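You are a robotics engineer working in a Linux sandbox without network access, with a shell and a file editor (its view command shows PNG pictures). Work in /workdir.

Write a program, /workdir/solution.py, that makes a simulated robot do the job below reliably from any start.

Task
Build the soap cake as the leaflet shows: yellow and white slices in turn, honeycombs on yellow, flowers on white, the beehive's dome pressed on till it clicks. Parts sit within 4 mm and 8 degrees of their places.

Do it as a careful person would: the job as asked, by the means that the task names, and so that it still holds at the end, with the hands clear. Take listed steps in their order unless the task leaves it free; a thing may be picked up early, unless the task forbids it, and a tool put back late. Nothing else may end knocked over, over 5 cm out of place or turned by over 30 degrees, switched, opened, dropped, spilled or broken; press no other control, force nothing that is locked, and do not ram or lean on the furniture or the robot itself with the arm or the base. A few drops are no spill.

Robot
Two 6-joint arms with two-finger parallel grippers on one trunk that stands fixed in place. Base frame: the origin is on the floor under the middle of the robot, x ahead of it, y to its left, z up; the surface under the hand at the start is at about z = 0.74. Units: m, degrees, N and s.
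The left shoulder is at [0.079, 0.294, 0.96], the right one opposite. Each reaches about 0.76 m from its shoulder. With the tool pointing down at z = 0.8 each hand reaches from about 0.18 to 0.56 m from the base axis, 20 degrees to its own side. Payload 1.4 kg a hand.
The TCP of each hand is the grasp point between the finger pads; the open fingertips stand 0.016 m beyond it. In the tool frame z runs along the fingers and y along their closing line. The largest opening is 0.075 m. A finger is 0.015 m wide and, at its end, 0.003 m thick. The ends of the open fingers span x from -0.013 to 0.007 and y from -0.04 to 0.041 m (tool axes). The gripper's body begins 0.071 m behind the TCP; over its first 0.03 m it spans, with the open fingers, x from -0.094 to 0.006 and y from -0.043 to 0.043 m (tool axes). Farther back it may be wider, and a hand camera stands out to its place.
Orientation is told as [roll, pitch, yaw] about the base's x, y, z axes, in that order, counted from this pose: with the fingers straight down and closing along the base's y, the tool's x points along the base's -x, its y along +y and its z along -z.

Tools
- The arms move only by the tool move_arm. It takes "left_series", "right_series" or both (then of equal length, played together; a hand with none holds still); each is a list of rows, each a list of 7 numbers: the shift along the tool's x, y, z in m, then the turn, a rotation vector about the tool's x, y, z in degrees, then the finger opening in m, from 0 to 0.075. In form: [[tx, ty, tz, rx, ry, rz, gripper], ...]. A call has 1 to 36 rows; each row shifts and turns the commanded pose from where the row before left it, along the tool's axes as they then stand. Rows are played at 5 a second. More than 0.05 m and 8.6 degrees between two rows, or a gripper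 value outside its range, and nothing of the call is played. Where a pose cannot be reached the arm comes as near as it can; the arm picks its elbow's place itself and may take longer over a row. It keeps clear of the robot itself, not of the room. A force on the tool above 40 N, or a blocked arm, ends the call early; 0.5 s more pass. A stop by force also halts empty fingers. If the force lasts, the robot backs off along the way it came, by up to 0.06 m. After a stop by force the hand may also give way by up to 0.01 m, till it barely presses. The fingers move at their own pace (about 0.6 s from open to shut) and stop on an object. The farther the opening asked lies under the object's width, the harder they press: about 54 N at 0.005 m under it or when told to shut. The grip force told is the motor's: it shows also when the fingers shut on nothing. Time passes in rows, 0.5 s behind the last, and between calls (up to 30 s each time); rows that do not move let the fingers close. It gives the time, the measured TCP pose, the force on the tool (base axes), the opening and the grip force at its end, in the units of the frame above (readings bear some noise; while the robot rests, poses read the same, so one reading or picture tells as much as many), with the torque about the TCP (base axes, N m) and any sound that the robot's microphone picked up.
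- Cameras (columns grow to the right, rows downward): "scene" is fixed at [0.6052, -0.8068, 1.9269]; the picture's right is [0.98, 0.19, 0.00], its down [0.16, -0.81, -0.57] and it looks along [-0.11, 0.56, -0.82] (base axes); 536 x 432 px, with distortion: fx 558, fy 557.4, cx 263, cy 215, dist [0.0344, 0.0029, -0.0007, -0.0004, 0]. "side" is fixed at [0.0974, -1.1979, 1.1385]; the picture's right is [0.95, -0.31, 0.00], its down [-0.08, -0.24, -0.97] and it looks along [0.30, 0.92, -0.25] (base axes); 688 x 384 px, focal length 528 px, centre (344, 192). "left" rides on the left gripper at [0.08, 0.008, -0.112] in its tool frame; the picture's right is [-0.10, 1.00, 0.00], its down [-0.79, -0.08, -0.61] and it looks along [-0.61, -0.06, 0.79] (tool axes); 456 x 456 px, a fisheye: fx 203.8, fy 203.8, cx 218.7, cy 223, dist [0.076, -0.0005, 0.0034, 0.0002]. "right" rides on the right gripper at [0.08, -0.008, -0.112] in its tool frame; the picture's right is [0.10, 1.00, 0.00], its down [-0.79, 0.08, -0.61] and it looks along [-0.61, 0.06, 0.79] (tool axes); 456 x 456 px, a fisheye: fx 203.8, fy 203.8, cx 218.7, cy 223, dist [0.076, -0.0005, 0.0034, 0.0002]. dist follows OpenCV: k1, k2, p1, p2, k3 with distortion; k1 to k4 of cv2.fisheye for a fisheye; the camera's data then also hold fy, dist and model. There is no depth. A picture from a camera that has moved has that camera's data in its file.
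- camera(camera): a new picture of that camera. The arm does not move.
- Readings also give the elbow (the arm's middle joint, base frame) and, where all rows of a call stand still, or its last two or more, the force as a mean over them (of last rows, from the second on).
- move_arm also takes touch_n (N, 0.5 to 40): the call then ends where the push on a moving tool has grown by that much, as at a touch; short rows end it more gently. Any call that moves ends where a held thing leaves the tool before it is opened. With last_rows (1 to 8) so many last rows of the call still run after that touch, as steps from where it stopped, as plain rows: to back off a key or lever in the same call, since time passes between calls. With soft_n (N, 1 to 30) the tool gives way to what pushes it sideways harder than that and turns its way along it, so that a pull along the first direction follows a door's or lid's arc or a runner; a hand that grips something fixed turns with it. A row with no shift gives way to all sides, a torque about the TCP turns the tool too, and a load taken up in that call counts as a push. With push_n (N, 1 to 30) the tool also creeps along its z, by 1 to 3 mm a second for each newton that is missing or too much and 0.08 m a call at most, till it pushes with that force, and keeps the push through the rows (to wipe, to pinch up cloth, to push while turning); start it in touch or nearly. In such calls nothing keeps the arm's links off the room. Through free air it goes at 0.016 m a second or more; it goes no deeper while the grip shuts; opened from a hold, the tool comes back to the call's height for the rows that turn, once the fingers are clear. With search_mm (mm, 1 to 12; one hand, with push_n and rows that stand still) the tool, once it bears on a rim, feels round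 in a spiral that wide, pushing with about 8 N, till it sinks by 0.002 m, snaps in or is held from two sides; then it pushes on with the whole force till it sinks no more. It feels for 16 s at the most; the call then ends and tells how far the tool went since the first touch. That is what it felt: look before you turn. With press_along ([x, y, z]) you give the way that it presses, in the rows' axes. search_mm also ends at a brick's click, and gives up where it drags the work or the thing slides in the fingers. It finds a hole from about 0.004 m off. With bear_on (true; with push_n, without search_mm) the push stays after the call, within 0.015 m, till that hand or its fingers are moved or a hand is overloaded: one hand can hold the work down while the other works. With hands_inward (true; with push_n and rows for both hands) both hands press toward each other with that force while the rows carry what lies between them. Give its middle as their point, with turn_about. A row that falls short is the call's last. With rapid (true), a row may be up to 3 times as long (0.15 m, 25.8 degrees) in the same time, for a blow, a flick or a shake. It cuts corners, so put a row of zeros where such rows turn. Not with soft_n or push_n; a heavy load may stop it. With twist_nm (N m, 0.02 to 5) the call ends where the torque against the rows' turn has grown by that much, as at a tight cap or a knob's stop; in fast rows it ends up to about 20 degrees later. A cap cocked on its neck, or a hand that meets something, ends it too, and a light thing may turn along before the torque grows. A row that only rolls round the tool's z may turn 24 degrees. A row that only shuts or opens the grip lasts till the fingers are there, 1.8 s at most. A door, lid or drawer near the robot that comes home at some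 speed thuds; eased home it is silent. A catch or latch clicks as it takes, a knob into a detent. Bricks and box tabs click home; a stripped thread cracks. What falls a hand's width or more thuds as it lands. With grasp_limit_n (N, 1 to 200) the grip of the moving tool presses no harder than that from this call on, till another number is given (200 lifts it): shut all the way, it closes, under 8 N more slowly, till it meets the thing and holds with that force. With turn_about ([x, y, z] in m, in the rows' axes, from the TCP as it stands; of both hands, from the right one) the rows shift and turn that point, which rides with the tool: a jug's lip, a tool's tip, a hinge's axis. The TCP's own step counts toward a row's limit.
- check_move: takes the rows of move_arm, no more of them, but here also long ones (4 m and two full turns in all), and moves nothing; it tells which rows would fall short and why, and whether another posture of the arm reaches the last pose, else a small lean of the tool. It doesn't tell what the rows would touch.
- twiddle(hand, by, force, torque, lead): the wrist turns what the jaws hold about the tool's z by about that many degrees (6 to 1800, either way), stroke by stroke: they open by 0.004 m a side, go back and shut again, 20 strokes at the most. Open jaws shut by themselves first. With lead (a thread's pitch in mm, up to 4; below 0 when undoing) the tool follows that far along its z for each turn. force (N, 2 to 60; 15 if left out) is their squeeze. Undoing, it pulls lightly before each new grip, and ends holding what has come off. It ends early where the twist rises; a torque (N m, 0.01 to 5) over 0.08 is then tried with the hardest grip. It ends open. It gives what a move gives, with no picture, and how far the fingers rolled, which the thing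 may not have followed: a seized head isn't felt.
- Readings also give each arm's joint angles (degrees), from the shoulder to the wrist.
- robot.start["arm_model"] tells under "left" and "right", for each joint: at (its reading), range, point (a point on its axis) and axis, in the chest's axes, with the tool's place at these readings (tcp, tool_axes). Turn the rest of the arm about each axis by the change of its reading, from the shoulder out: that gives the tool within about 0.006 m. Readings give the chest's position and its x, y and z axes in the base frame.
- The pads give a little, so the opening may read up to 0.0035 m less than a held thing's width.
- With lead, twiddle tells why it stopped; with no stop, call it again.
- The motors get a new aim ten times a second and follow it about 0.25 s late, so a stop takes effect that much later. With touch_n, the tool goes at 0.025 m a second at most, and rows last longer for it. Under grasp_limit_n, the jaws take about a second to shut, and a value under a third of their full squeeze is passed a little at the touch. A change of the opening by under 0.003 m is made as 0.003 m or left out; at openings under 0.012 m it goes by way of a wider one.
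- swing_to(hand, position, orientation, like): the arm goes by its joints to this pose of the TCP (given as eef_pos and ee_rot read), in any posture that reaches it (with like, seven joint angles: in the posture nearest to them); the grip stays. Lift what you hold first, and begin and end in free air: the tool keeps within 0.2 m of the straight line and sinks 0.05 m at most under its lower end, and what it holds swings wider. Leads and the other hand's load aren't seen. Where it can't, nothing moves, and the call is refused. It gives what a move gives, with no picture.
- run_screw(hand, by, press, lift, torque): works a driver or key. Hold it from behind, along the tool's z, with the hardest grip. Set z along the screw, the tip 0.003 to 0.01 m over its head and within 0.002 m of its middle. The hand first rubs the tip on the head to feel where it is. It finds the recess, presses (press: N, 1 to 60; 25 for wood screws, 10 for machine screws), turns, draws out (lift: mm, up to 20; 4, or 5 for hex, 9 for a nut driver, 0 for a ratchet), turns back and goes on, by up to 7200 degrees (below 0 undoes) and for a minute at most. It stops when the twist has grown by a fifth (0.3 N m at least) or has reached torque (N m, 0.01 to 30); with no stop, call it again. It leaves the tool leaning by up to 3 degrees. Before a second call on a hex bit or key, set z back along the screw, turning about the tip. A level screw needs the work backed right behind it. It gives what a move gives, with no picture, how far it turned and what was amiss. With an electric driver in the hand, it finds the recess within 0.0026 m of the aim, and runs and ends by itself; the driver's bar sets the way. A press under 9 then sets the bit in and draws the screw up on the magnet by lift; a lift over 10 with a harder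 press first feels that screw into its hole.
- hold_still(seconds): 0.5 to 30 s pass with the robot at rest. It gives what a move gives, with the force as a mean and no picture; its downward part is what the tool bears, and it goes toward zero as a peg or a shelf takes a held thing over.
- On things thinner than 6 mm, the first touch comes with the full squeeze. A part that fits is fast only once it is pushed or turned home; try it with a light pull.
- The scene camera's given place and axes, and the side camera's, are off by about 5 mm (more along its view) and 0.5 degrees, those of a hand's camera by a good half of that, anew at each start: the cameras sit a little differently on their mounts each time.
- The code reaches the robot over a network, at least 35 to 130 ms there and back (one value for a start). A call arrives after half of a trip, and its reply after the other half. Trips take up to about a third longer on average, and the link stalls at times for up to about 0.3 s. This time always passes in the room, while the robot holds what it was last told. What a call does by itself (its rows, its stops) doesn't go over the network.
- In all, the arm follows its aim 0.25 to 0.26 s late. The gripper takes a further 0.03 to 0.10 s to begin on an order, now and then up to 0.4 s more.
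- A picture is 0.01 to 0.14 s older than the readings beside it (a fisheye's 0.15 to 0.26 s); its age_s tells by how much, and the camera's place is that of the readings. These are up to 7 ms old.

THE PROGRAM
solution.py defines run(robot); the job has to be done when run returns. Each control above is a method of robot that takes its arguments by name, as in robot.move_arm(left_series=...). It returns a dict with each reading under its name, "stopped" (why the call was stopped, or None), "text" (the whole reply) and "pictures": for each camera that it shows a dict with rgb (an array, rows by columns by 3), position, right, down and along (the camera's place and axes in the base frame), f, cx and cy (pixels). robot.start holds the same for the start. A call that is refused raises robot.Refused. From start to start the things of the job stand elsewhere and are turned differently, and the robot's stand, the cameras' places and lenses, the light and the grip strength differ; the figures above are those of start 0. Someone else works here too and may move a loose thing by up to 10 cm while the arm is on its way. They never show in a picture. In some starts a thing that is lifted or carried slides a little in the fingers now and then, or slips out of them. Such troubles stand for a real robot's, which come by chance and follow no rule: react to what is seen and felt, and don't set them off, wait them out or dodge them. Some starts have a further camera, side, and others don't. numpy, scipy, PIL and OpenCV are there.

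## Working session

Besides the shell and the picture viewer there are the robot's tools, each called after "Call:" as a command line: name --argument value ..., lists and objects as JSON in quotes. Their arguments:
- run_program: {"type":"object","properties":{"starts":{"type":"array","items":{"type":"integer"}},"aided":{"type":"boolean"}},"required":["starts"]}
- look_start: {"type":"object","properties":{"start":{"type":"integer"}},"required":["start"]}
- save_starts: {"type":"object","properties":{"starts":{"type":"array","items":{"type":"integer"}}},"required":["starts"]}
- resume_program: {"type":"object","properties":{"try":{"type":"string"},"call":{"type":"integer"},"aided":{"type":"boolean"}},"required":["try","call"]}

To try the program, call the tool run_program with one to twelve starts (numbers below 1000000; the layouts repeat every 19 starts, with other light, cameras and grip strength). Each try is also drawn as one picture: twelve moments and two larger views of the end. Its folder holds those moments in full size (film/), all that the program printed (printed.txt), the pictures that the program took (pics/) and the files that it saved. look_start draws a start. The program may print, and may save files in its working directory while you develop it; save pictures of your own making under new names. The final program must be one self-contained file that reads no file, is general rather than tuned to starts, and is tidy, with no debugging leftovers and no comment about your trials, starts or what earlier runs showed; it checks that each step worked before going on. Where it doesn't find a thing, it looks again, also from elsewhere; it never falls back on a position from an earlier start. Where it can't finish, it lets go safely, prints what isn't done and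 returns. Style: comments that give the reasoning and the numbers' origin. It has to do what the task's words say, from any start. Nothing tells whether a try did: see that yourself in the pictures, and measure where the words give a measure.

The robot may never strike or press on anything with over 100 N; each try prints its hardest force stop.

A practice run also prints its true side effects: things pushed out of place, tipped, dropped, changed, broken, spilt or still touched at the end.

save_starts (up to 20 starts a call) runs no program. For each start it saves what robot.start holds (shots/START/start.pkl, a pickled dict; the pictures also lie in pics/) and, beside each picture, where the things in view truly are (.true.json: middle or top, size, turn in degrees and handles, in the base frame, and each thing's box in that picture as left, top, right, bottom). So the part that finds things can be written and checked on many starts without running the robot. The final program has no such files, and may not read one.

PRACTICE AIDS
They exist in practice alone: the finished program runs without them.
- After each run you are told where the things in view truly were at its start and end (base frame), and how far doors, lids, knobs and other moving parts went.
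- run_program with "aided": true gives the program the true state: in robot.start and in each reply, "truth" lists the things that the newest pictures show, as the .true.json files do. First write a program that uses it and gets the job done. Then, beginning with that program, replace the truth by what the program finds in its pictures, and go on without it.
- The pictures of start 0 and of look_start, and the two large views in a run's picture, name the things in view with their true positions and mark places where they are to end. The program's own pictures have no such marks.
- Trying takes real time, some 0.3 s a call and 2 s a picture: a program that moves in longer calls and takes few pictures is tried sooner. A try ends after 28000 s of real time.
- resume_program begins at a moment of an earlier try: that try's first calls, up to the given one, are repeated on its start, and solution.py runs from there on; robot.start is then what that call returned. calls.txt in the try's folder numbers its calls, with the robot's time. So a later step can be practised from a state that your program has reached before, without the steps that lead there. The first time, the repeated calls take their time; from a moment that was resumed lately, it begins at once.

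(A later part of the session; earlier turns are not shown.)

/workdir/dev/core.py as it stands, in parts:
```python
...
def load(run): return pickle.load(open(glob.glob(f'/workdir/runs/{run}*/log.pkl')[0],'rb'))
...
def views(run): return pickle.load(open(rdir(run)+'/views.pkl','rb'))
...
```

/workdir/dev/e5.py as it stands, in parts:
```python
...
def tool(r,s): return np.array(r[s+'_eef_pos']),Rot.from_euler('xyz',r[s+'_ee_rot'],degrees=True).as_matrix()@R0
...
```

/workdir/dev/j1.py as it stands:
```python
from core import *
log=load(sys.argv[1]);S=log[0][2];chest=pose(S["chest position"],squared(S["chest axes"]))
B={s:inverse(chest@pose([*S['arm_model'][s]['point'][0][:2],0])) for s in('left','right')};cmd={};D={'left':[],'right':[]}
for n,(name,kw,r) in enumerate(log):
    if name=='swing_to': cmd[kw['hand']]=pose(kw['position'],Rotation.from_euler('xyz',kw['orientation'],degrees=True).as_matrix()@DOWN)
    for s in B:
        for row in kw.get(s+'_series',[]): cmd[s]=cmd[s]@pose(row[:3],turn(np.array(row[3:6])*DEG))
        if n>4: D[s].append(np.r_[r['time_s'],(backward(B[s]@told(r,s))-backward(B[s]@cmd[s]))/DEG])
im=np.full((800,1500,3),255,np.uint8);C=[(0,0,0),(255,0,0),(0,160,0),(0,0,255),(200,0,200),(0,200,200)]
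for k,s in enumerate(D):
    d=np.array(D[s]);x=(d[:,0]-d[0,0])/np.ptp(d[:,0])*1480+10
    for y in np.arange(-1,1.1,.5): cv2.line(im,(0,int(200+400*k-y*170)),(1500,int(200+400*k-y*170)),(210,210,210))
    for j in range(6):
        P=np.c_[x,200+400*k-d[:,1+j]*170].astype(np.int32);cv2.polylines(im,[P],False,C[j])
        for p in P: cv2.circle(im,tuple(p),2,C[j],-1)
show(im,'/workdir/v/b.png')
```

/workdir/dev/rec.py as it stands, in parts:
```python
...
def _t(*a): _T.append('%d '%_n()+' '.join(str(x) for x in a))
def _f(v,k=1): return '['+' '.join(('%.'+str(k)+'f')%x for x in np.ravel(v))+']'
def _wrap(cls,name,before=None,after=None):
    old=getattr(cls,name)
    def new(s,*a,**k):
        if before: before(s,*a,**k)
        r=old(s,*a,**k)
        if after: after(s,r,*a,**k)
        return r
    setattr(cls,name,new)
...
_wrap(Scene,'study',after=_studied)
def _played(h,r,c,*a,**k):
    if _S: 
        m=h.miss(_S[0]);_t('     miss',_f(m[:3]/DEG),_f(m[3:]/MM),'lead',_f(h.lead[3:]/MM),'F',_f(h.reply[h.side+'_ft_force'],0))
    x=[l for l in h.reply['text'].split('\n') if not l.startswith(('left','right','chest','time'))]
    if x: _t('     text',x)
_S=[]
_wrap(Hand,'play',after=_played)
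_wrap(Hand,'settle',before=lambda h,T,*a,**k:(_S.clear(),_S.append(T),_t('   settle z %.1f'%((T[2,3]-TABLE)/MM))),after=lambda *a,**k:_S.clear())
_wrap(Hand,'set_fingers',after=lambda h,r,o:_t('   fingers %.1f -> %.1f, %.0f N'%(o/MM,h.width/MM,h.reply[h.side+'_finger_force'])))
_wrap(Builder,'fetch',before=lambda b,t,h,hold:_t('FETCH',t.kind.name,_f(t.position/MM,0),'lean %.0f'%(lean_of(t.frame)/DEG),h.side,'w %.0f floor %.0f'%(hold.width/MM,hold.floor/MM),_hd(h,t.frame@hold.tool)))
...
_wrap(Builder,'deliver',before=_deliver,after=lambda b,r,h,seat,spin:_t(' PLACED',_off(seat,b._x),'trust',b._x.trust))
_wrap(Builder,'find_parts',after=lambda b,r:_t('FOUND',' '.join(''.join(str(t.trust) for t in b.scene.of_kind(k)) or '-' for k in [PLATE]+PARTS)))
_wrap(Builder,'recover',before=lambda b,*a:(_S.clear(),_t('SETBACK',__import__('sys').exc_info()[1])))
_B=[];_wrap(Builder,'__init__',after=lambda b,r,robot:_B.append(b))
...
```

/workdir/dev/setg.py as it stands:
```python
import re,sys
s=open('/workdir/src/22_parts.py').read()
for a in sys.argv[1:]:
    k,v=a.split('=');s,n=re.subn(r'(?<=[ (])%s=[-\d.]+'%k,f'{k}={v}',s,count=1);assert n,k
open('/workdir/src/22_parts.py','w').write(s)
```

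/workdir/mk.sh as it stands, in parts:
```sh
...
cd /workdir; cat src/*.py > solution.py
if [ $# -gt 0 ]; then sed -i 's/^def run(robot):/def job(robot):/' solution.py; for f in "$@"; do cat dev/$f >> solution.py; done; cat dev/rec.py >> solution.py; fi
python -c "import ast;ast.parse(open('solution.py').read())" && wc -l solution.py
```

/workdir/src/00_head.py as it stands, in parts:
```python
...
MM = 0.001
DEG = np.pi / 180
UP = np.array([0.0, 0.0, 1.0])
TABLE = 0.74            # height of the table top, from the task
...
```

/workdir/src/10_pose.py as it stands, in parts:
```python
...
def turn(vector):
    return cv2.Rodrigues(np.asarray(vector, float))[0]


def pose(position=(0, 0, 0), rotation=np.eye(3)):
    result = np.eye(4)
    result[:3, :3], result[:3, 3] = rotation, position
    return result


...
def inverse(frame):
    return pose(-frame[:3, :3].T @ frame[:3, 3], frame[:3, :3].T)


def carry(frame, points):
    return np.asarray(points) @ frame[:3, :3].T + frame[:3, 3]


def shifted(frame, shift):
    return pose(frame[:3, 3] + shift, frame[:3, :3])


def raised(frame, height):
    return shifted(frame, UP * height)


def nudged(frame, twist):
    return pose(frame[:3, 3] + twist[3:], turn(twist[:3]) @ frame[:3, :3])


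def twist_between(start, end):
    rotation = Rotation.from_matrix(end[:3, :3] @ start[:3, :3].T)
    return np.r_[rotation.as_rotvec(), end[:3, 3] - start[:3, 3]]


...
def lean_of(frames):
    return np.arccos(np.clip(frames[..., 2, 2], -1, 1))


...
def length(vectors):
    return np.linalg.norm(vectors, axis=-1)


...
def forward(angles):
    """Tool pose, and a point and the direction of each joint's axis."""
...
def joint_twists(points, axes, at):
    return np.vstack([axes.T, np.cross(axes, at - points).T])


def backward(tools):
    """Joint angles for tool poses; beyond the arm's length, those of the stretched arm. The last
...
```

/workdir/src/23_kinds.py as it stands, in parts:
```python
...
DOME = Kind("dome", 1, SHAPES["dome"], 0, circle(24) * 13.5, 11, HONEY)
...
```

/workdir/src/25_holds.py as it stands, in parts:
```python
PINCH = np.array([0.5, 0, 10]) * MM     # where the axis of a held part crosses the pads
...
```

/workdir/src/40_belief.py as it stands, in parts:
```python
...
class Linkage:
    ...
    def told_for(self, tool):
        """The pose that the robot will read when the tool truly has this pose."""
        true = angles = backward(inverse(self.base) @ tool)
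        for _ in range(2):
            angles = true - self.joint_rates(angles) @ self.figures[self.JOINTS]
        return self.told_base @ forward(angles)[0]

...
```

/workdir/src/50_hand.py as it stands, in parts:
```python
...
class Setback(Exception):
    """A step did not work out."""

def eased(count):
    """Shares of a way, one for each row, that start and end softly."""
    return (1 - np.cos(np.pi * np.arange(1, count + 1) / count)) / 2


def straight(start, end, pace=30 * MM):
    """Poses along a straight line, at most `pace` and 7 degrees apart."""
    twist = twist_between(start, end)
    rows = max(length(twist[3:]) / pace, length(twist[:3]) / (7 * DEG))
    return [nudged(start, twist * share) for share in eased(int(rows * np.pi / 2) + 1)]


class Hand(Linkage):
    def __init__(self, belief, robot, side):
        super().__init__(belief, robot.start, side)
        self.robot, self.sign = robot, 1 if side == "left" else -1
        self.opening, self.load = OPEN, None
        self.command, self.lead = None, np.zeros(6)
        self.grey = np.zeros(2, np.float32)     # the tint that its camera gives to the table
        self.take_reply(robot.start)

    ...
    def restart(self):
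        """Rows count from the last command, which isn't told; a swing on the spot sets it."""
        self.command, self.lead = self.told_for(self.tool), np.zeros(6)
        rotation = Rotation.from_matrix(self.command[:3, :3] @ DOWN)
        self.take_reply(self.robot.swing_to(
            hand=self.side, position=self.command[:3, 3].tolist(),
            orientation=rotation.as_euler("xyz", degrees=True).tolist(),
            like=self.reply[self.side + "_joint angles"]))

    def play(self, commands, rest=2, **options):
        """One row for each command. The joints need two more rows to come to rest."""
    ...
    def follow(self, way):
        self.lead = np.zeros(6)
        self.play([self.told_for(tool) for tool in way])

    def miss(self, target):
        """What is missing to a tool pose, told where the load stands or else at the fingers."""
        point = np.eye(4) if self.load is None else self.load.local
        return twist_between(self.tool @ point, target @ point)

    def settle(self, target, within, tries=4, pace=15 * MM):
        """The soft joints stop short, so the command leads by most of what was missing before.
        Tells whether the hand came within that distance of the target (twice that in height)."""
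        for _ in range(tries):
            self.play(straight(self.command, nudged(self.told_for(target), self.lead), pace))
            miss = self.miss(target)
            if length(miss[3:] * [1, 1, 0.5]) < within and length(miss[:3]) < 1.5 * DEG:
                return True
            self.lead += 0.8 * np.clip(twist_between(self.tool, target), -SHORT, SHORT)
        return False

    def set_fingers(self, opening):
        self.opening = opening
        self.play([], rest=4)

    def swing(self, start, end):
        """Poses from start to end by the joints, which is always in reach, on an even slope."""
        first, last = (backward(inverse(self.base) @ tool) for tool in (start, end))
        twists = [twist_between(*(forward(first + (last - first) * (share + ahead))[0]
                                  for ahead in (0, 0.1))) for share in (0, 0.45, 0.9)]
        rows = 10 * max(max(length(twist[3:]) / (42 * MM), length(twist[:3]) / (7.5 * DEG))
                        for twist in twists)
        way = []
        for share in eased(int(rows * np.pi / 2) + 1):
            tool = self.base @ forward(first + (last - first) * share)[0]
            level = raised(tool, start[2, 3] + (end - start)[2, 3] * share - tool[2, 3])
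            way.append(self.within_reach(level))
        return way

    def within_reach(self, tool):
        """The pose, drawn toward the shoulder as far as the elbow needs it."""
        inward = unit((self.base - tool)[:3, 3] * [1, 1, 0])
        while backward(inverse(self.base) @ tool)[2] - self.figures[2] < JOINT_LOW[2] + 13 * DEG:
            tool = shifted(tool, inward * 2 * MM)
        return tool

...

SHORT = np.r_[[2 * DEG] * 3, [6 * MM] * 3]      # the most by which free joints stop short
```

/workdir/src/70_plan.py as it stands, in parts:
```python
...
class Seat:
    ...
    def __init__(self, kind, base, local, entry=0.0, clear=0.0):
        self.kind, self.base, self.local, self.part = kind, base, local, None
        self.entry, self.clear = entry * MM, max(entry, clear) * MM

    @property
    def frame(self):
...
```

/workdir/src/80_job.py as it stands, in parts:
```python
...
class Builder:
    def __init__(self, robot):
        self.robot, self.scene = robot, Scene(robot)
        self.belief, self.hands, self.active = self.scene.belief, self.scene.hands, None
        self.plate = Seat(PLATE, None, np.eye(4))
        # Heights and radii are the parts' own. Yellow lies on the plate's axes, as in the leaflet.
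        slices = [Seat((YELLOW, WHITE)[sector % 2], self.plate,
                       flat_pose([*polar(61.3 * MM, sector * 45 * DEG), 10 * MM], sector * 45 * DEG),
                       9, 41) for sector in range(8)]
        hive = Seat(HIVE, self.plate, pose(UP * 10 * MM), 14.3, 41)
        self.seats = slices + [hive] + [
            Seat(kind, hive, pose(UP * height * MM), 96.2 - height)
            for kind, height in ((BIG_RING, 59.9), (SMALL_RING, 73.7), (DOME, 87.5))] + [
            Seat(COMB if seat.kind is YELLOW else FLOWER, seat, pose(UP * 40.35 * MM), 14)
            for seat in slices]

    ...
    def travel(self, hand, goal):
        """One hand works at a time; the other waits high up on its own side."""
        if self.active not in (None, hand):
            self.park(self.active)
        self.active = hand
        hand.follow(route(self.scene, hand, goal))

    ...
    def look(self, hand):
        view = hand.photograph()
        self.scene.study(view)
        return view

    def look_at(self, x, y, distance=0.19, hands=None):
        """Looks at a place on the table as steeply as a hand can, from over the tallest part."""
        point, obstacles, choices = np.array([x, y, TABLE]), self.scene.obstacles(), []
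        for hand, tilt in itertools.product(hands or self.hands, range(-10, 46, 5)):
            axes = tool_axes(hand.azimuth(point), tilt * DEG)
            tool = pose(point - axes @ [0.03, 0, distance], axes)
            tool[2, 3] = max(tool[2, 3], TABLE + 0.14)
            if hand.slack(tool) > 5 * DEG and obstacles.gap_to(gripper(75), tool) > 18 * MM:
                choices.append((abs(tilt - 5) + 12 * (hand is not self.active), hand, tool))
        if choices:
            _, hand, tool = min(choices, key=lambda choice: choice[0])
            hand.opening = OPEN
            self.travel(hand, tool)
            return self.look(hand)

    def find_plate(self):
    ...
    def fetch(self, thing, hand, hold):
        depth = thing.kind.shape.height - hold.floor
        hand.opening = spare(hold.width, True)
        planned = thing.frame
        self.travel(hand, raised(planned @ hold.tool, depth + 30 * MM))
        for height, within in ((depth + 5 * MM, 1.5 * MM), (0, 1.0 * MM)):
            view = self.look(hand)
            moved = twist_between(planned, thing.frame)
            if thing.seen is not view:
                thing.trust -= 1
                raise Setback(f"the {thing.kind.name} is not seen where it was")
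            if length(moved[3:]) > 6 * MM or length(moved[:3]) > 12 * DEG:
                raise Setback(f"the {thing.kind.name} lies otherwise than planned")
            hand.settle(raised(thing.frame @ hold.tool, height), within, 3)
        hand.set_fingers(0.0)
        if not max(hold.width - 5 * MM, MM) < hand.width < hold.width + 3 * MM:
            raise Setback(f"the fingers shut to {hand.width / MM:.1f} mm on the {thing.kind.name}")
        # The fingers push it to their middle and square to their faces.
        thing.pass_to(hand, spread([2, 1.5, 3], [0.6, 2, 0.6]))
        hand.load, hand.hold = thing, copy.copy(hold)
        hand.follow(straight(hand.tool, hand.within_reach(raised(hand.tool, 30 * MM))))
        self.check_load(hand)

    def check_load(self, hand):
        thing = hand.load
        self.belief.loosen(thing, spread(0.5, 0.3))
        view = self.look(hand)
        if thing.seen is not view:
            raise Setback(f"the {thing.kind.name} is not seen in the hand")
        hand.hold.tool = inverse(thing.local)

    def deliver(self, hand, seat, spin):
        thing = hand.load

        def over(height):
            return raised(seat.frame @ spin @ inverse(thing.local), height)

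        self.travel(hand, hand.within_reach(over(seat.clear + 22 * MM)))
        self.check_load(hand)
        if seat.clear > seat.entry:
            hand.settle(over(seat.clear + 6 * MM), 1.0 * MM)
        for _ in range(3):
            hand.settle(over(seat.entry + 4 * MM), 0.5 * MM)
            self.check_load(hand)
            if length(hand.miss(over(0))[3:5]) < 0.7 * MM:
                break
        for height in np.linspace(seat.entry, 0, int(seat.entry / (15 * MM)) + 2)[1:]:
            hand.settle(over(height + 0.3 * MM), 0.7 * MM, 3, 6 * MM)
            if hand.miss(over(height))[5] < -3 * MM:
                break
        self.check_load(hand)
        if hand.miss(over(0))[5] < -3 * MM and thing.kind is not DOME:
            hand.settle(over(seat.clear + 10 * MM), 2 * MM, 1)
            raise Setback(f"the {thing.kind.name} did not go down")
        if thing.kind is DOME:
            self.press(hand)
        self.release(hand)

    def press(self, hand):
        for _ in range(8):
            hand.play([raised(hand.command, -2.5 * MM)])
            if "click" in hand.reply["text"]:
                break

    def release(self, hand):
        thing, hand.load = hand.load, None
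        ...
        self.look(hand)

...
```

View /workdir/v/a.png

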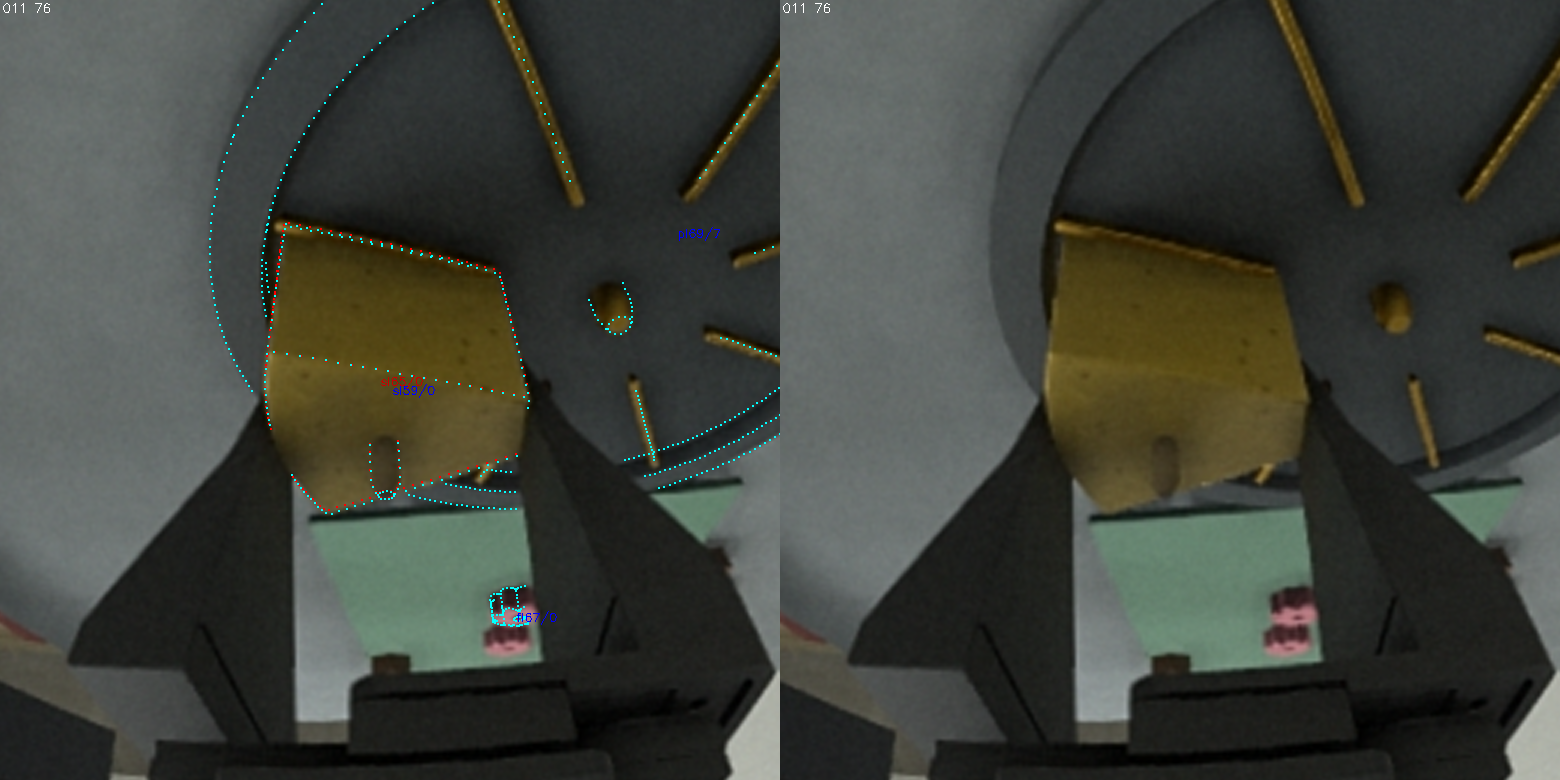

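View /workdir/v/b.png

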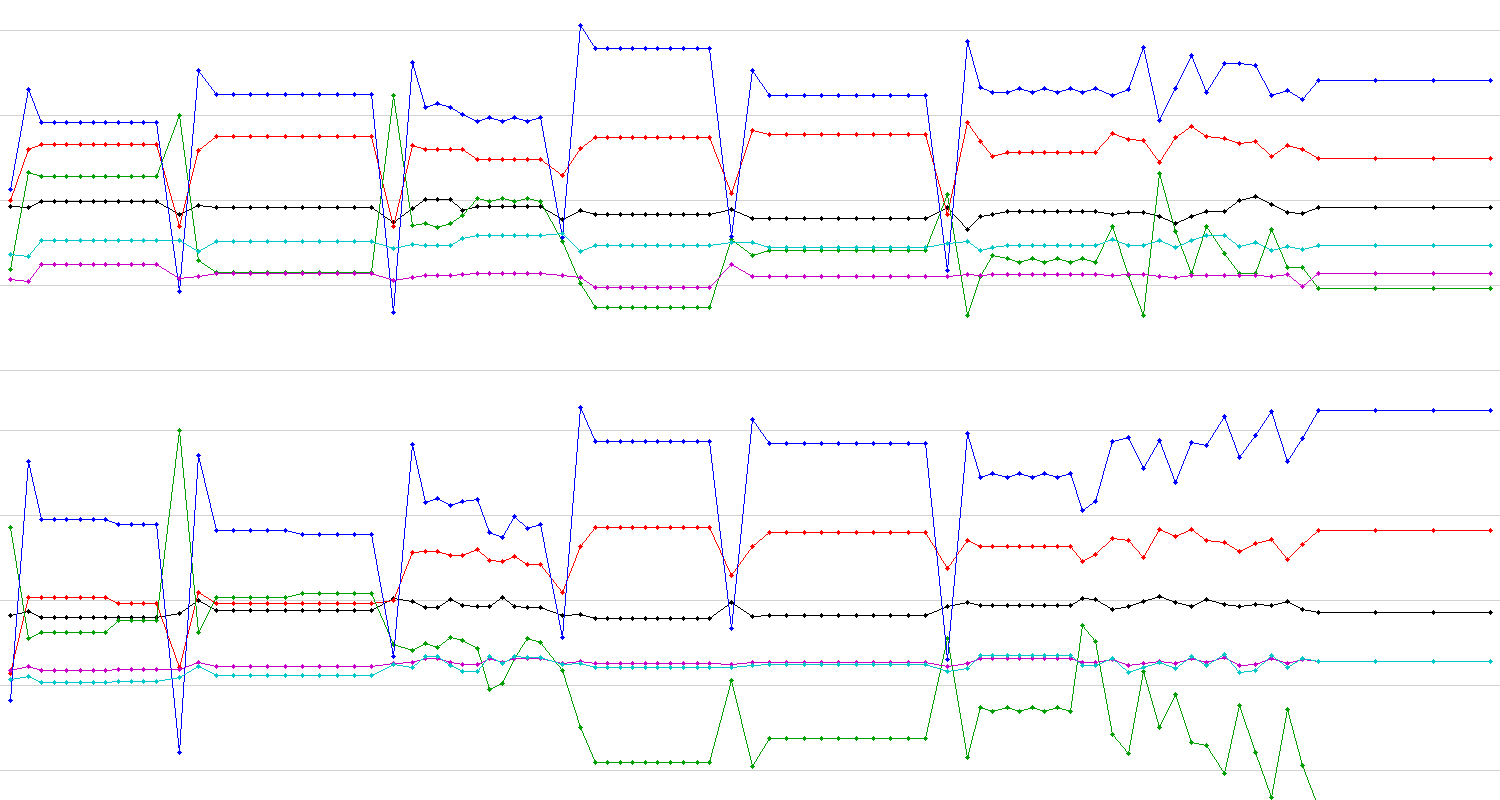

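```bash
cd /workdir/dev && cat >> j1.py <<'E'
for s in D:
    d=np.array(D[s]);q0=backward(B[s]@cmd[s]);T,p,a=forward(q0);J=joint_twists(p,a,T[:3,3]+T[:3,2]*.015)[3:]
    J=turn(-UP*q0[0])@J;E=d[:,1:]*DEG@J.T/MM
    print(s,'mm/deg',(J*DEG/MM).round(1).tolist());print(E[3:72:12].T);print(E[72:87].T.round(1))
E
python j1.py 012; grep -B3 -A0 "settle z 9[89]" ../runs/011_start2/trace.txt | grep miss | awk '{print $6,$7,$8,$13,$14,$15,$16}' | tr '\n' ' '; python - <<'E'
from core import *
V=views('011');ks=sorted(V)
for n in ks:
    T=V[n]['things'];p=[t for t in T if t[0]=='plate'];h=[t for t in T if t[3]]
    if h and n<150: o=inverse(p[0][1])@h[0][1];print(n,(o[:3,3]/MM).round(1),'lean %.1f'%(lean_of(o)/DEG),end=' | ')
E
```

```text
left mm/deg [[0.1, -2.1, -4.8, -4.5, -0.0, 0.6], [8.8, 0.0, 0.0, -0.0, -3.2, 0.5], [0.0, -8.4, -4.7, -0.3, 0.1, -0.0]]
[[-3.51 -1.67 -2.54 -1.92 -2.29 -1.98]
 [ 1.    0.85  1.32  0.77  0.33  0.53]
 [-3.6  -1.37 -1.98 -0.48 -2.08 -0.87]]
[[-3.  -1.7 -1.6 -3.5 -3.  -2.8 -3.  -3.  -2.4 -2.3 -2.6 -1.8 -1.5 -1.3 -1.3]
 [ 0.5  0.6  0.6  0.5  0.1  0.5  0.7  0.7  1.3  1.5  1.1  0.6  0.8  0.9  0.9]
 [-2.8 -1.2 -0.1 -2.8 -2.5 -1.9 -2.7 -1.9 -1.1 -1.2 -1.6 -1.1 -0.9  0.1  0.1]]
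right mm/deg [[0.0, -2.1, -4.6, -4.4, 0.0, -0.0], [9.7, -0.0, 0.0, 0.0, -3.2, 0.8], [0.0, -9.4, -5.5, -1.1, 0.0, -0.0]]
[[-1.25 -1.81 -1.92 -0.58 -1.1  -0.89]
 [-0.08  0.31  0.43 -0.2  -0.03  0.54]
 [ 0.36 -0.35 -1.78  0.25 -0.26 -0.15]]
[[-1.2 -0.8 -2.  -1.5 -1.2 -1.1 -0.8 -0.8 -1.4 -0.8 -0.3 -1.1 -0.4 -0.1 -0.1]
 [ 0.3  0.5  0.8  1.1  0.7  0.5  0.9  0.6  0.5  0.6  0.5  0.8  0.3  0.1  0.1]
 [-0.1  0.6 -0.9 -0.8 -1.2 -0.3  0.4  1.2 -0.2  0.7  1.9  0.4  1.3  1.7  1.7]]
[-0.0 -1.1 -1.3] F [2 -2 12] [-0.1 -0.7 -1.5] F [-3 4 8] [1.3 -1.2 -2.4] F [-5 3 10] [1.1 -1.3 -1.8] F [-4 2 12] [0.5 -0.4 -2.4] F [-5 5 10] [0.5 -0.5 -2.1] F [-5 5 12] [-0.4 0.2 -3.4] F [-5 4 2] [-0.1 0.3 -2.9] F [-1 0 9] [1.2 0.1 -3.8] F [-0 2 4] [1.3 -0.0 -3.2] F [-0 2 8] [0.2 -0.4 -3.1] F [-1 2 7] [0.2 -0.2 -2.6] F [0 0 14] [-0.4 0.7 -3.5] F [1 -1 12] [-0.2 0.7 -2.5] F [-5 5 12] [-0.6 -0.1 -3.5] F [1 -0 11] [-0.3 -0.0 -3.4] F [1 -0 14] [-0.3 -0.3 -3.2] F [-6 4 7] [-0.3 -0.3 -2.8] F [-6 4 9] [0.8 0.9 -3.8] F [-4 5 11] [0.7 0.9 -3.2] F [-5 4 16] [0.8 -0.7 -3.3] F [0 -1 12] [1.0 -0.9 -2.4] F [-3 2 13] [-1.0 0.0 -3.8] F [0 -1 12] [0.4 0.4 -1.2] F [0 2 14] [-0.8 -0.0 -4.0] F [3 -2 8] [-0.2 -0.4 -2.8] F [0 -0 12] [-1.3 -0.2 -3.7] F [-5 5 11] [0.3 -0.3 -0.6] F [0 2 17] [0.5 -1.1 -2.7] F [-0 0 15] [0.5 -0.9 -2.7] F [-2 2 15] [-1.0 -0.8 -3.6] F [0 1 12] [0.0 0.1 -2.8] F [-0 1 16] 55 [ 18.4 255.9  32.3] lean 1.1 | 57 [-64.1  -0.1  78.2] lean 0.6 | 64 [-58.5  -1.6  24. ] lean 0.7 | 67 [-60.5   0.4  24. ] lean 0.2 | 72 [-61.8   1.4  22.2] lean 0.3 | 76 [-60.7   0.   13.9] lean 0.4 | 80 [-63.4   2.7  71.9] lean 1.7 | 88 [-61.3  -1.8  21.4] lean 0.5 | 93 [-62.4   0.1  23.6] lean 0.1 | 98 [-61.4  -0.5  24.4] lean 0.2 | 102 [-62.2   0.3  14. ] lean 0.4 | 106 [-64.4   2.5  68.8] lean 1.7 | 112 [-61.3   0.2  23.5] lean 0.6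 | 116 [-61.7   0.3  14. ] lean 0.5 | 120 [-65.7   2.   69.6] lean 1.7 | 127 [-60.    0.3  22.5] lean 0.4 | 132 [-64.5   1.7  19.6] lean 0.7 | 137 [-61.9   0.5  22.2] lean 0.2 | 141 [-61.1  -0.5  14.1] lean 0.2 | 145 [-65.3   2.7  69.8] lean 1.3 | 
```

```bash
cd /workdir && python - <<'E'
p='src/50_hand.py';s=open(p).read()
a=s.index('def eased(');b=s.index('class Hand(')
s=s[:a]+'''def eased(strides):
    """Shares of a way that is so many full strides long, with two shorter ones at each end."""
    count = int(strides) + 3 if strides > 1 else 1 + int(3 * strides)
    steps = np.minimum(np.minimum(np.arange(count), np.arange(count)[::-1]) + 1, 3)
    return np.cumsum(steps) / steps.sum()


def straight(start, end, pace=30 * MM):
    """Poses along a straight line, at most `pace` and 7 degrees apart."""
    twist = twist_between(start, end)
    strides = max(length(twist[3:]) / pace, length(twist[:3]) / (7 * DEG))
    return [nudged(start, twist * share) for share in eased(strides)]


'''+s[b:]
a=s.index('    def miss(');b=s.index('    def set_fingers(')
s=s[:a]+'''    def miss(self, target):
        """The shift that is missing to a tool pose, at the foot of the load or at the fingers."""
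        point = PINCH if self.load is None else self.load.local[:3, 3]
        return carry(target, point) - carry(self.tool, point)

    def approach(self, target, learn, pace=15 * MM):
        """Friction keeps the joints some mm behind their command, and by much the same as long as
        the hand keeps going down. So the command leads; a share of each miss is added to that."""
        self.play(straight(self.command, shifted(self.told_for(target), self.lead), pace))
        miss = self.miss(target)
        self.lead += learn * np.clip(miss, -6 * MM, 6 * MM)
        return miss

'''+s[b:]
s=s.replace("self.lead = np.zeros(6)","self.lead = np.zeros(3)").replace("None, np.zeros(6)","None, np.zeros(3)").replace("(self.tool), np.zeros(6)","(self.tool), np.zeros(3)")
s=s[:s.index('SHORT = np')]
s=s.replace("rows = 10 * max(max(","strides = 10 * max(max(").replace("                        for twist in twists)","                           for twist in twists)").replace("eased(int(rows * np.pi / 2) + 1)","eased(strides)")
open(p,'w').write(s)

p='src/80_job.py';s=open(p).read()
a=s.index('        for height, within in ((depth');b=s.index('        hand.set_fingers(0.0)')
s=s[:a]+'''        for heights in ((depth + 15 * MM, depth + 4 * MM), (4 * MM, 0)):
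            view = self.look(hand)
            moved = twist_between(planned, thing.frame)
            if thing.seen is not view:
                thing.trust -= 1
                raise Setback(f"the {thing.kind.name} is not seen where it was")
            if length(moved[3:]) > 6 * MM or length(moved[:3]) > 12 * DEG:
                raise Setback(f"the {thing.kind.name} lies otherwise than planned")
            for height in heights:
                hand.approach(raised(thing.frame @ hold.tool, height), 0.7)
'''+s[b:]
a=s.index('        self.travel(hand, hand.within_reach(over(seat.clear');b=s.index('    def press(')
s=s[:a]+'''        self.travel(hand, hand.within_reach(over(seat.clear + 28 * MM)))
        self.check_load(hand)
        hand.approach(over(seat.clear + 17 * MM), 0.9)
        if seat.clear > seat.entry:
            hand.approach(over(seat.clear + 6 * MM), 0.6)
        for attempt in range(6):
            if attempt:
                hand.approach(over(seat.entry + 18 * MM), 0)
            hand.approach(over(seat.entry + 9 * MM), 0.6)
            self.check_load(hand)
            if length(hand.approach(over(seat.entry + 3 * MM), 0.5)[:2]) > seat.play:
                continue
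            if self.sink(hand, over, seat.entry):
                break
        else:
            raise Setback(f"the {thing.kind.name} did not go down")
        self.check_load(hand)
        if thing.kind is DOME:
            self.press(hand)
        self.release(hand)

    def sink(self, hand, over, entry):
        """Lowers the load in steps; tells whether nothing held it up."""
        for height in np.linspace(entry - 5 * MM, 0, int(entry / (14 * MM)) + 2):
            miss = hand.approach(over(max(height, 0)), [0.3, 0.3, 0], 8 * MM)
            if miss[2] < -2 * MM:
                miss = hand.approach(over(max(height, 0) - 3 * MM), 0, 8 * MM) + 3 * MM * UP
            if miss[2] < -3 * MM and not (hand.load.kind is DOME and height == 0):
                return False
        return True

'''+s[b:]
s=s.replace("10 * MM], sector * 45 * DEG),\n                       9, 41)","14 * MM], sector * 45 * DEG),\n                       5, 41)").replace("pose(UP * 10 * MM), 14.3, 41)","pose(UP * 14 * MM), 10.3, 41)")
s=s.replace('''        if thing.seen is not view:
            raise Setback(f"the {thing.kind.name} is not seen in the hand")
''','''        if hand.width < max(hand.hold.width - 6 * MM, MM):
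            raise Setback(f"the {thing.kind.name} has slipped out")
''').replace('''        view = self.look(hand)
        if hand.width''','''        self.look(hand)
        if hand.width''')
open(p,'w').write(s)
p='src/70_plan.py';s=open(p).read()
s=s.replace("max(entry, clear) * MM\n","max(entry, clear) * MM\n        self.play = 1.1 * MM if base else 5 * MM\n")
open(p,'w').write(s)
p='src/50_hand.py';s=open(p).read()
s=s.replace("self.lead += learn * np.clip(miss, -6 * MM, 6 * MM)","self.lead += np.clip(miss, -6 * MM, 6 * MM) * learn")
open(p,'w').write(s)
p='dev/rec.py';s=open(p).read()
a=s.index('def _played');b=s.index("_wrap(Hand,'set_fingers'")
s=s[:a]+'''def _played(h,r,c,*a,**k):
    x=[l for l in h.reply['text'].split('\\n') if not l.startswith(('left','right','chest','time'))]
    if x: _t('     text',x)
_S=[]
_wrap(Hand,'play',after=_played)
_wrap(Hand,'approach',after=lambda h,m,T,*a,**k:_t('    z %.1f'%((T[2,3]-TABLE)/MM),'miss',_f(m/MM),'lead',_f(h.lead/MM),'F',_f(h.reply[h.side+'_ft_force'],0)))
_wrap(Builder,'sink',before=lambda b,h,over,e:_t('   sink'),after=lambda b,r,h,over,e:_t('   sunk',r,_f(h.miss(over(0))/MM)))
'''+s[b:]
s=s.replace("_wrap(Builder,'find_parts'","_wrap(Builder,'press',before=lambda b,h:_S.append(h),after=lambda b,r,h:_S.clear())\n_wrap(Hand,'play',after=lambda h,*a,**k:_S and _t('    press',_f(h.tool[:3,3]/MM),'cmd-z %.1f'%((h.command[2,3]-h.told_for(h.tool)[2,3])/MM),_f(h.reply[h.side+'_ft_force'],0)))\n_wrap(Builder,'find_parts'")
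s=s.replace("(_S.clear(),_t('SETBACK',__import__('sys').exc_info()[1])))","(_S.clear(),_t('SETBACK',__import__('sys').exc_info()[1]),_K.append(1),len(_K)>_MAXK and 1/0))\n_K=[];_MAXK=globals().get('_MAXK',6)")
open(p,'w').write(s)
E
cd dev; python setg.py floor=14.0; cd ..; grep -c "floor=14" src/22_parts.py; ./mk.sh x_none.py
```

```text
1
1650 solution.py
```

Call:
run_program --starts '[2,3,12]'

```text
start 2: the program ran to its end; ended at 842 s after 503 calls; force stops 0; side effects: cake hive is still touched; picture: runs/013_start2/film.png
truly, at the start (base frame, m): cake plate middle [0.49, -0.045, 0.752], turned -90.0 degrees; soap honeycomb middle [0.594, -0.258, 0.751], turned 167.0 degrees; goat milk soap slice middle [0.421, 0.12, 0.773], turned 0.0 degrees; soap flower middle [0.625, -0.318, 0.747], turned 160.0 degrees; turmeric soap slice middle [0.388, 0.286, 0.773], turned -15.0 degrees; turmeric soap slice middle [0.307, 0.162, 0.767], turned -113.0 degrees; soap honeycomb middle [0.496, -0.481, 0.747], turned 102.0 degrees; goat milk soap slice middle [0.508, 0.113, 0.773], turned -38.0 degrees; goat milk soap slice middle [0.664, 0.436, 0.767], turned -109.0 degrees; turmeric soap slice middle [0.514, 0.21, 0.773], turned 180.0 degrees; soap honeycomb middle [0.669, -0.115, 0.747], turned -45.0 degrees; goat milk soap slice middle [0.514, 0.364, 0.771], turned 61.0 degrees; soap flower middle [0.282, -0.025, 0.747], turned -21.0 degrees; soap flower middle [0.485, -0.337, 0.753], turned -95.0 degrees; turmeric soap slice middle [0.654, 0.218, 0.771], turned -64.0 degrees; soap honeycomb middle [0.403, -0.388, 0.753], turned -95.0 degrees
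truly, at the end (base frame, m): cake plate middle [0.49, -0.045, 0.752], turned -90.0 degrees; soap honeycomb middle [0.594, -0.258, 0.751], turned 167.0 degrees; goat milk soap slice middle [0.449, -0.003, 0.781], turned 134.0 degrees; soap flower middle [0.625, -0.318, 0.747], turned 160.0 degrees; turmeric soap slice middle [0.49, 0.012, 0.781], turned 90.0 degrees; turmeric soap slice middle [0.49, -0.102, 0.781], turned -91.0 degrees; soap honeycomb middle [0.496, -0.481, 0.747], turned 102.0 degrees; goat milk soap slice middle [0.449, -0.086, 0.781], turned -135.0 degrees; goat milk soap slice middle [0.531, -0.086, 0.781], turned -46.0 degrees; turmeric soap slice middle [0.433, -0.045, 0.781], turned -180.0 degrees; soap honeycomb middle [0.669, -0.115, 0.747], turned -45.0 degrees; goat milk soap slice middle [0.531, -0.004, 0.781], turned 45.0 degrees; soap flower middle [0.282, -0.025, 0.747], turned -21.0 degrees; soap flower middle [0.485, -0.337, 0.753], turned -95.0 degrees; turmeric soap slice middle [0.548, -0.044, 0.781], turned 0.0 degrees; soap honeycomb middle [0.403, -0.388, 0.753], turned -95.0 degrees
the left arm stopped: stopped in row 6 (left hand): the held thing left the tool; the commanded pose is now the measured one
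the right arm stopped: stopped in row 6 (right hand): the held thing left the tool; the commanded pose is now the measured one
the hive base lies otherwise than planned
the hive base did not go down
the hive base did not go down
the hive base did not go down
the hive base did not go down
ng of the above exception, another exception occurred:

Traceback (most recent call last):
  File "solution.py", line 1645, in run
    try: job(r)
         ~~~^^^
  File "solution.py", line 1588, in job
    Builder(robot).build()
    ~~~~~~~~~~~~~~~~~~~~^^
  File "solution.py", line 1581, in build
    if not self.fill(kind):
           ~~~~~~~~~^^^^^^
  File "solution.py", line 1562, in fill
    self.recover()
    ~~~~~~~~~~~~^^
  File "solution.py", line 1607, in new
    if before: before(s,*a,**k)
               ~~~~~~^^^^^^^^^^
  File "solution.py", line 1640, in <lambda>
    _wrap(Builder,'recover',before=lambda b,*a:(_S.clear(),_t('SETBACK',__import__('sys').exc_info()[1]),_K.append(1),len(_K)>_MAXK and 1/0))
                                                                                                                                        ~^~
ZeroDivisionError: division by zero

real 1068 cpu 87 calls 504 seated 8

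start 3: the program ran to its end; ended at 901 s after 596 calls; force stops 0; side effects: cake hive is still touched; picture: runs/013_start3/film.png
truly, at the start (base frame, m): cake plate middle [0.49, 0.055, 0.752], turned -90.0 degrees; soap honeycomb middle [0.721, -0.246, 0.747], turned 97.0 degrees; goat milk soap slice middle [0.421, 0.22, 0.773], turned 0.0 degrees; soap flower middle [0.58, -0.266, 0.753], turned 83.0 degrees; turmeric soap slice middle [0.505, 0.392, 0.773], turned -60.0 degrees; turmeric soap slice middle [0.307, 0.209, 0.767], turned 22.0 degrees; soap honeycomb middle [0.332, -0.076, 0.747], turned -96.0 degrees; goat milk soap slice middle [0.385, 0.302, 0.773], turned -3.0 degrees; goat milk soap slice middle [0.623, 0.449, 0.772], turned -123.0 degrees; turmeric soap slice middle [0.514, 0.31, 0.773], turned 180.0 degrees; soap honeycomb middle [0.426, -0.227, 0.753], turned -41.0 degrees; goat milk soap slice middle [0.409, 0.522, 0.767], turned -114.0 degrees; soap flower middle [0.392, -0.305, 0.753], turned 44.0 degrees; soap flower middle [0.485, -0.237, 0.753], turned -95.0 degrees; turmeric soap slice middle [0.515, 0.213, 0.773], turned 76.0 degrees; soap honeycomb middle [0.623, -0.135, 0.747], turned 57.0 degrees
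truly, at the end (base frame, m): cake plate middle [0.49, 0.055, 0.752], turned -90.0 degrees; soap honeycomb middle [0.721, -0.246, 0.747], turned 97.0 degrees; goat milk soap slice middle [0.532, 0.096, 0.781], turned 45.0 degrees; soap flower middle [0.58, -0.266, 0.753], turned 83.0 degrees; turmeric soap slice middle [0.49, -0.002, 0.781], turned -90.0 degrees; turmeric soap slice middle [0.49, 0.113, 0.781], turned 90.0 degrees; soap honeycomb middle [0.332, -0.076, 0.747], turned -96.0 degrees; goat milk soap slice middle [0.45, 0.097, 0.781], turned 135.0 degrees; goat milk soap slice middle [0.531, 0.014, 0.781], turned -44.0 degrees; turmeric soap slice middle [0.433, 0.055, 0.781], turned -180.0 degrees; soap honeycomb middle [0.426, -0.227, 0.753], turned -41.0 degrees; goat milk soap slice middle [0.449, 0.014, 0.781], turned -135.0 degrees; soap flower middle [0.392, -0.305, 0.753], turned 44.0 degrees; soap flower middle [0.485, -0.237, 0.753], turned -95.0 degrees; turmeric soap slice middle [0.549, 0.055, 0.781], turned 0.0 degrees; soap honeycomb middle [0.623, -0.135, 0.747], turned 57.0 degrees
the left arm stopped: stopped in row 6 (left hand): the held thing left the tool; the commanded pose is now the measured one
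the hive base did not go down
the hive base did not go down
the hive base did not go down
the hive base did not go down
the hive base did not go down
the hive base did not go down
ng of the above exception, another exception occurred:

Traceback (most recent call last):
  File "solution.py", line 1645, in run
    try: job(r)
         ~~~^^^
  File "solution.py", line 1588, in job
    Builder(robot).build()
    ~~~~~~~~~~~~~~~~~~~~^^
  File "solution.py", line 1581, in build
    if not self.fill(kind):
           ~~~~~~~~~^^^^^^
  File "solution.py", line 1562, in fill
    self.recover()
    ~~~~~~~~~~~~^^
  File "solution.py", line 1607, in new
    if before: before(s,*a,**k)
               ~~~~~~^^^^^^^^^^
  File "solution.py", line 1640, in <lambda>
    _wrap(Builder,'recover',before=lambda b,*a:(_S.clear(),_t('SETBACK',__import__('sys').exc_info()[1]),_K.append(1),len(_K)>_MAXK and 1/0))
                                                                                                                                        ~^~
ZeroDivisionError: division by zero

real 1194 cpu 77 calls 597 seated 8

start 12: the program ran to its end; ended at 663 s after 422 calls; force stops 0; side effects: none; picture: runs/013_start12/film.png
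truly, at the start (base frame, m): cake plate middle [0.49, 0.055, 0.752], turned -90.0 degrees; soap honeycomb middle [0.242, -0.34, 0.747], turned 16.0 degrees; goat milk soap slice middle [0.444, 0.526, 0.767], turned 51.0 degrees; soap flower middle [0.553, -0.168, 0.753], turned -60.0 degrees; turmeric soap slice middle [0.318, 0.293, 0.767], turned -29.0 degrees; turmeric soap slice middle [0.682, 0.515, 0.767], turned 31.0 degrees; soap honeycomb middle [0.514, -0.402, 0.747], turned -67.0 degrees; goat milk soap slice middle [0.513, 0.22, 0.773], turned 175.0 degrees; goat milk soap slice middle [0.608, 0.343, 0.773], turned 95.0 degrees; turmeric soap slice middle [0.513, 0.31, 0.773], turned 180.0 degrees; soap honeycomb middle [0.518, -0.289, 0.753], turned 151.0 degrees; goat milk soap slice middle [0.463, 0.404, 0.773], turned 172.0 degrees; soap flower middle [0.394, -0.18, 0.753], turned -12.0 degrees; soap flower middle [0.489, -0.231, 0.753], turned -95.0 degrees; turmeric soap slice middle [0.407, 0.215, 0.773], turned -15.0 degrees; soap honeycomb middle [0.223, -0.241, 0.747], turned 35.0 degrees
truly, at the end (base frame, m): cake plate middle [0.49, 0.055, 0.752], turned -90.0 degrees; soap honeycomb middle [0.242, -0.34, 0.747], turned 16.0 degrees; goat milk soap slice middle [0.532, 0.096, 0.781], turned 45.0 degrees; soap flower middle [0.553, -0.168, 0.753], turned -60.0 degrees; turmeric soap slice middle [0.49, -0.003, 0.781], turned -91.0 degrees; turmeric soap slice middle [0.549, 0.055, 0.781], turned 0.0 degrees; soap honeycomb middle [0.514, -0.402, 0.747], turned -67.0 degrees; goat milk soap slice middle [0.449, 0.015, 0.781], turned -135.0 degrees; goat milk soap slice middle [0.531, 0.013, 0.781], turned -45.0 degrees; turmeric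 soap slice middle [0.432, 0.056, 0.781], turned -180.0 degrees; soap honeycomb middle [0.518, -0.289, 0.753], turned 151.0 degrees; goat milk soap slice middle [0.45, 0.096, 0.781], turned 135.0 degrees; soap flower middle [0.394, -0.18, 0.753], turned -12.0 degrees; soap flower middle [0.489, -0.231, 0.753], turned -95.0 degrees; turmeric soap slice middle [0.49, 0.113, 0.781], turned 90.0 degrees; soap honeycomb middle [0.223, -0.241, 0.747], turned 35.0 degrees
the hive base is not seen where it was
the hive base is not seen where it was
the hive base is not seen where it was
not done: hive base
real 783 cpu 58 calls 423 seated 8
```

```bash
cd /workdir; grep -v "^[0-9]*     z\|held\|sink\|fingers" runs/013_start2/trace.txt | cut -c1-150 | head -48; grep -A28 "FETCH hive" runs/013_start3/trace.txt | head -32; grep "hive\|FOUND" runs/013_start12/trace.txt
```

```text
49 FOUND 4 4433 4422 4 1 1 4 3342 4434
49 FETCH yellow slice [505 216 746] lean 0 left w 55 floor 24 head -79 tilt 16 slack 40
60  DELIVER seat 4 [427 -40 754] head -46 tilt 16 slack 31
69    sunk True [-0.5 0.1 -0.9]
73  PLACED [-1.2 -0.6 0.4] yaw 0.1 lean 1.3 trust 4
73 FETCH yellow slice [386 290 746] lean 1 left w 55 floor 24 head -104 tilt 15 slack 16
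83  DELIVER seat 2 [488 22 754] head 34 tilt 16 slack 29
92    sunk True [0.5 -0.3 -1.2]
96  PLACED [-0.4 1.0 1.0] yaw 0.0 lean 0.2 trust 4
96 FETCH yellow slice [302 162 740] lean 0 right w 55 floor 24 head -85 tilt 8 slack 1
107  DELIVER seat 6 [490 -101 754] head -24 tilt 8 slack 28
116    sunk True [-0.3 0.1 -0.4]
120  PLACED [-0.5 -0.3 0.7] yaw -0.2 lean 0.4 trust 4
120 FETCH yellow slice [649 224 744] lean 6 left w 55 floor 24 head 34 tilt 35 slack 14
139 FOUND 4 4441 4442 4 1 1 4 4442 4444
139 FETCH yellow slice [653 226 741] lean 0 left w 55 floor 24 head 27 tilt 32 slack 18
149  DELIVER spot [340 40 740] head -19 tilt 31 slack 46
157    sunk True [0.6 -0.1 -0.8]
161  PLACED [-0.8 -1.0 0.7] yaw -151.0 lean 0.8 trust 4
161 FETCH yellow slice [339 39 741] lean 1 right w 55 floor 24 head 69 tilt -7 slack 28
172  DELIVER seat 0 [550 -37 754] head -117 tilt -7 slack 3
183    sunk True [-0.5 -0.7 -0.9]
187  PLACED [0.1 0.3 0.9] yaw -0.2 lean 0.7 trust 4
187 FETCH white slice [420 125 746] lean 0 left w 55 floor 31 head -64 tilt 8 slack 48
198  DELIVER seat 3 [444 4 754] head 84 tilt 9 slack 26
219    sunk True [-0.3 0.6 -1.1]
223  PLACED [-1.0 1.1 1.0] yaw 0.3 lean 0.8 trust 4
223 FETCH white slice [506 372 744] lean 6 left w 55 floor 31 head -38 tilt 25 slack 58
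233  DELIVER seat 1 [531 5 754] head -12 tilt 23 slack 22
242    sunk True [-0.5 -0.6 -1.7]
246  PLACED [-0.0 0.6 1.1] yaw -0.5 lean 0.4 trust 4
246 FETCH white slice [537 206 746] lean 0 left w 55 floor 31 head 69 tilt 24 slack 41
256  DELIVER seat 5 [445 -83 754] head -0 tilt 25 slack 34
265    sunk True [0.2 0.1 -0.9]
269  PLACED [0.5 -0.1 0.8] yaw 0.5 lean 0.6 trust 4
269 FETCH white slice [655 441 741] lean 1 left w 55 floor 24 head -33 tilt 40 slack 21
279  DELIVER spot [340 40 740] head 10 tilt 40 slack 34
287    sunk True [-0.8 0.6 -0.9]
291  PLACED [1.4 -1.6 1.7] yaw -119.0 lean 1.1 trust 4
291 FETCH white slice [341 38 742] lean 1 right w 55 floor 31 head -79 tilt 16 slack 34
317 FOUND 4 4444 4441 4 1 1 4 4442 4444
317 FETCH white slice [355 36 741] lean 1 right w 55 floor 31 head -82 tilt 16 slack 31
328  DELIVER seat 7 [532 -81 754] head 21 tilt 15 slack 20
337    sunk True [0.1 -0.7 -0.5]
341  PLACED [-0.7 -0.3 0.7] yaw -0.1 lean 0.2 trust 4
341 FETCH hive base [641 74 743] lean 7 left w 53 floor 44 head -9 tilt 41 slack 24
352  DELIVER spot [240 40 740] head -66 tilt 48 slack 39
360    sunk True [0.8 0.7 -0.2]
353 FETCH hive base [748 303 740] lean 0 left w 53 floor 44 head -2 tilt 56 slack 20
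357     z 125.4 miss [0.6 -1.0 -3.1] lead [0.4 -0.7 -2.1] F [-1 0 2]
358     z 114.4 miss [0.9 -0.6 -0.1] lead [1.0 -1.1 -2.2] F [0 -0 1]
360     z 62.2 miss [0.3 0.3 1.3] lead [1.3 -0.9 -1.3] F [-4 1 2]
361     z 58.2 miss [-0.1 0.5 -0.8] lead [1.2 -0.6 -1.8] F [-1 1 2]
362    fingers 0.0 -> 52.9, 52 N
364    held True moved [0.2 -1.0 -0.6 0.7 -0.7 0.6]
364  DELIVER spot [240 0 740] head -62 tilt 55 slack 34
366    held True moved [0.1 0.4 -0.1 0.0 0.3 0.1]
367     z 75.8 miss [-0.2 -5.5 2.6] lead [-0.2 -5.0 2.3] F [-0 -1 -1]
368     z 67.8 miss [-1.0 0.7 1.5] lead [-0.8 -4.6 3.2] F [1 -0 -0]
369    held True moved [-0.3 0.1 0.0 0.1 0.2 -0.0]
370     z 61.9 miss [-1.0 0.8 -0.4] lead [-1.3 -4.2 3.0] F [0 1 1]
370    sink
371     z 58.9 miss [-0.3 1.4 -0.5] lead [-1.4 -3.8 3.0] F [-1 2 4]
372     z 58.9 miss [-0.2 1.8 -0.9] lead [-1.5 -3.2 3.0] F [-2 0 -1]
372    sunk True [-0.2 1.8 -0.9]
373    held True moved [-0.1 0.1 -0.0 0.0 0.1 -0.0]
374    fingers 61.0 -> 61.0, 0 N
376  PLACED [0.2 -1.1 0.5] yaw 0.0 lean 0.3 trust 4
376 FETCH hive base [240 -1 741] lean 0 left w 53 floor 44 head -16 tilt -8 slack 31
379     z 132.9 miss [0.6 -1.4 -1.7] lead [0.4 -1.0 -1.2] F [1 0 1]
380     z 121.9 miss [0.6 0.2 -0.7] lead [0.8 -0.8 -1.7] F [1 1 2]
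382     z 69.8 miss [1.2 0.0 -0.0] lead [1.6 -0.8 -1.7] F [0 0 1]
383     z 65.8 miss [1.1 0.4 0.4] lead [2.4 -0.5 -1.4] F [0 1 1]
384    fingers 0.0 -> 52.7, 52 N
386    held True moved [-0.2 -1.2 -1.3 -0.6 0.9 -0.6]
386  DELIVER seat 8 [489 48 754] head 103 tilt -9 slack 22
388    held True moved [-0.0 -0.2 0.1 0.3 0.1 -0.0]
389     z 131.4 miss [2.4 -3.0 2.6] lead [2.2 -2.7 2.3] F [4 -2 -2]
390     z 120.4 miss [-1.9 -1.0 -1.3] lead [1.0 -3.3 1.6] F [-4 -0 -1]
391     z 92.7 miss [0.6 4.2 -5.5] lead [1.3 -0.8 -1.7] F [0 1 1]
49 FOUND 4 4412 4432 4 4 4 4 4321 4434
302 FETCH hive base [619 245 747] lean 1 left w 53 floor 44 head 3 tilt 24 slack 18
325 FETCH hive base [482 54 756] lean 0 left w 53 floor 44 head 91 tilt -0 slack 22
327 SETBACK the hive base is not seen where it was
329 FETCH hive base [482 54 756] lean 0 left w 53 floor 44 head 91 tilt -0 slack 22
362 FETCH hive base [484 50 758] lean 0 left w 53 floor 44 head 90 tilt -0 slack 20
390 FETCH hive base [483 50 758] lean 1 left w 53 floor 44 head 75 tilt 15 slack 24
413 FETCH hive base [482 51 756] lean 0 left w 53 floor 44 head 91 tilt 0 slack 22
415 SETBACK the hive base is not seen where it was
417 FETCH hive base [482 52 756] lean 0 left w 53 floor 44 head 91 tilt 0 slack 22
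419 SETBACK the hive base is not seen where it was
```

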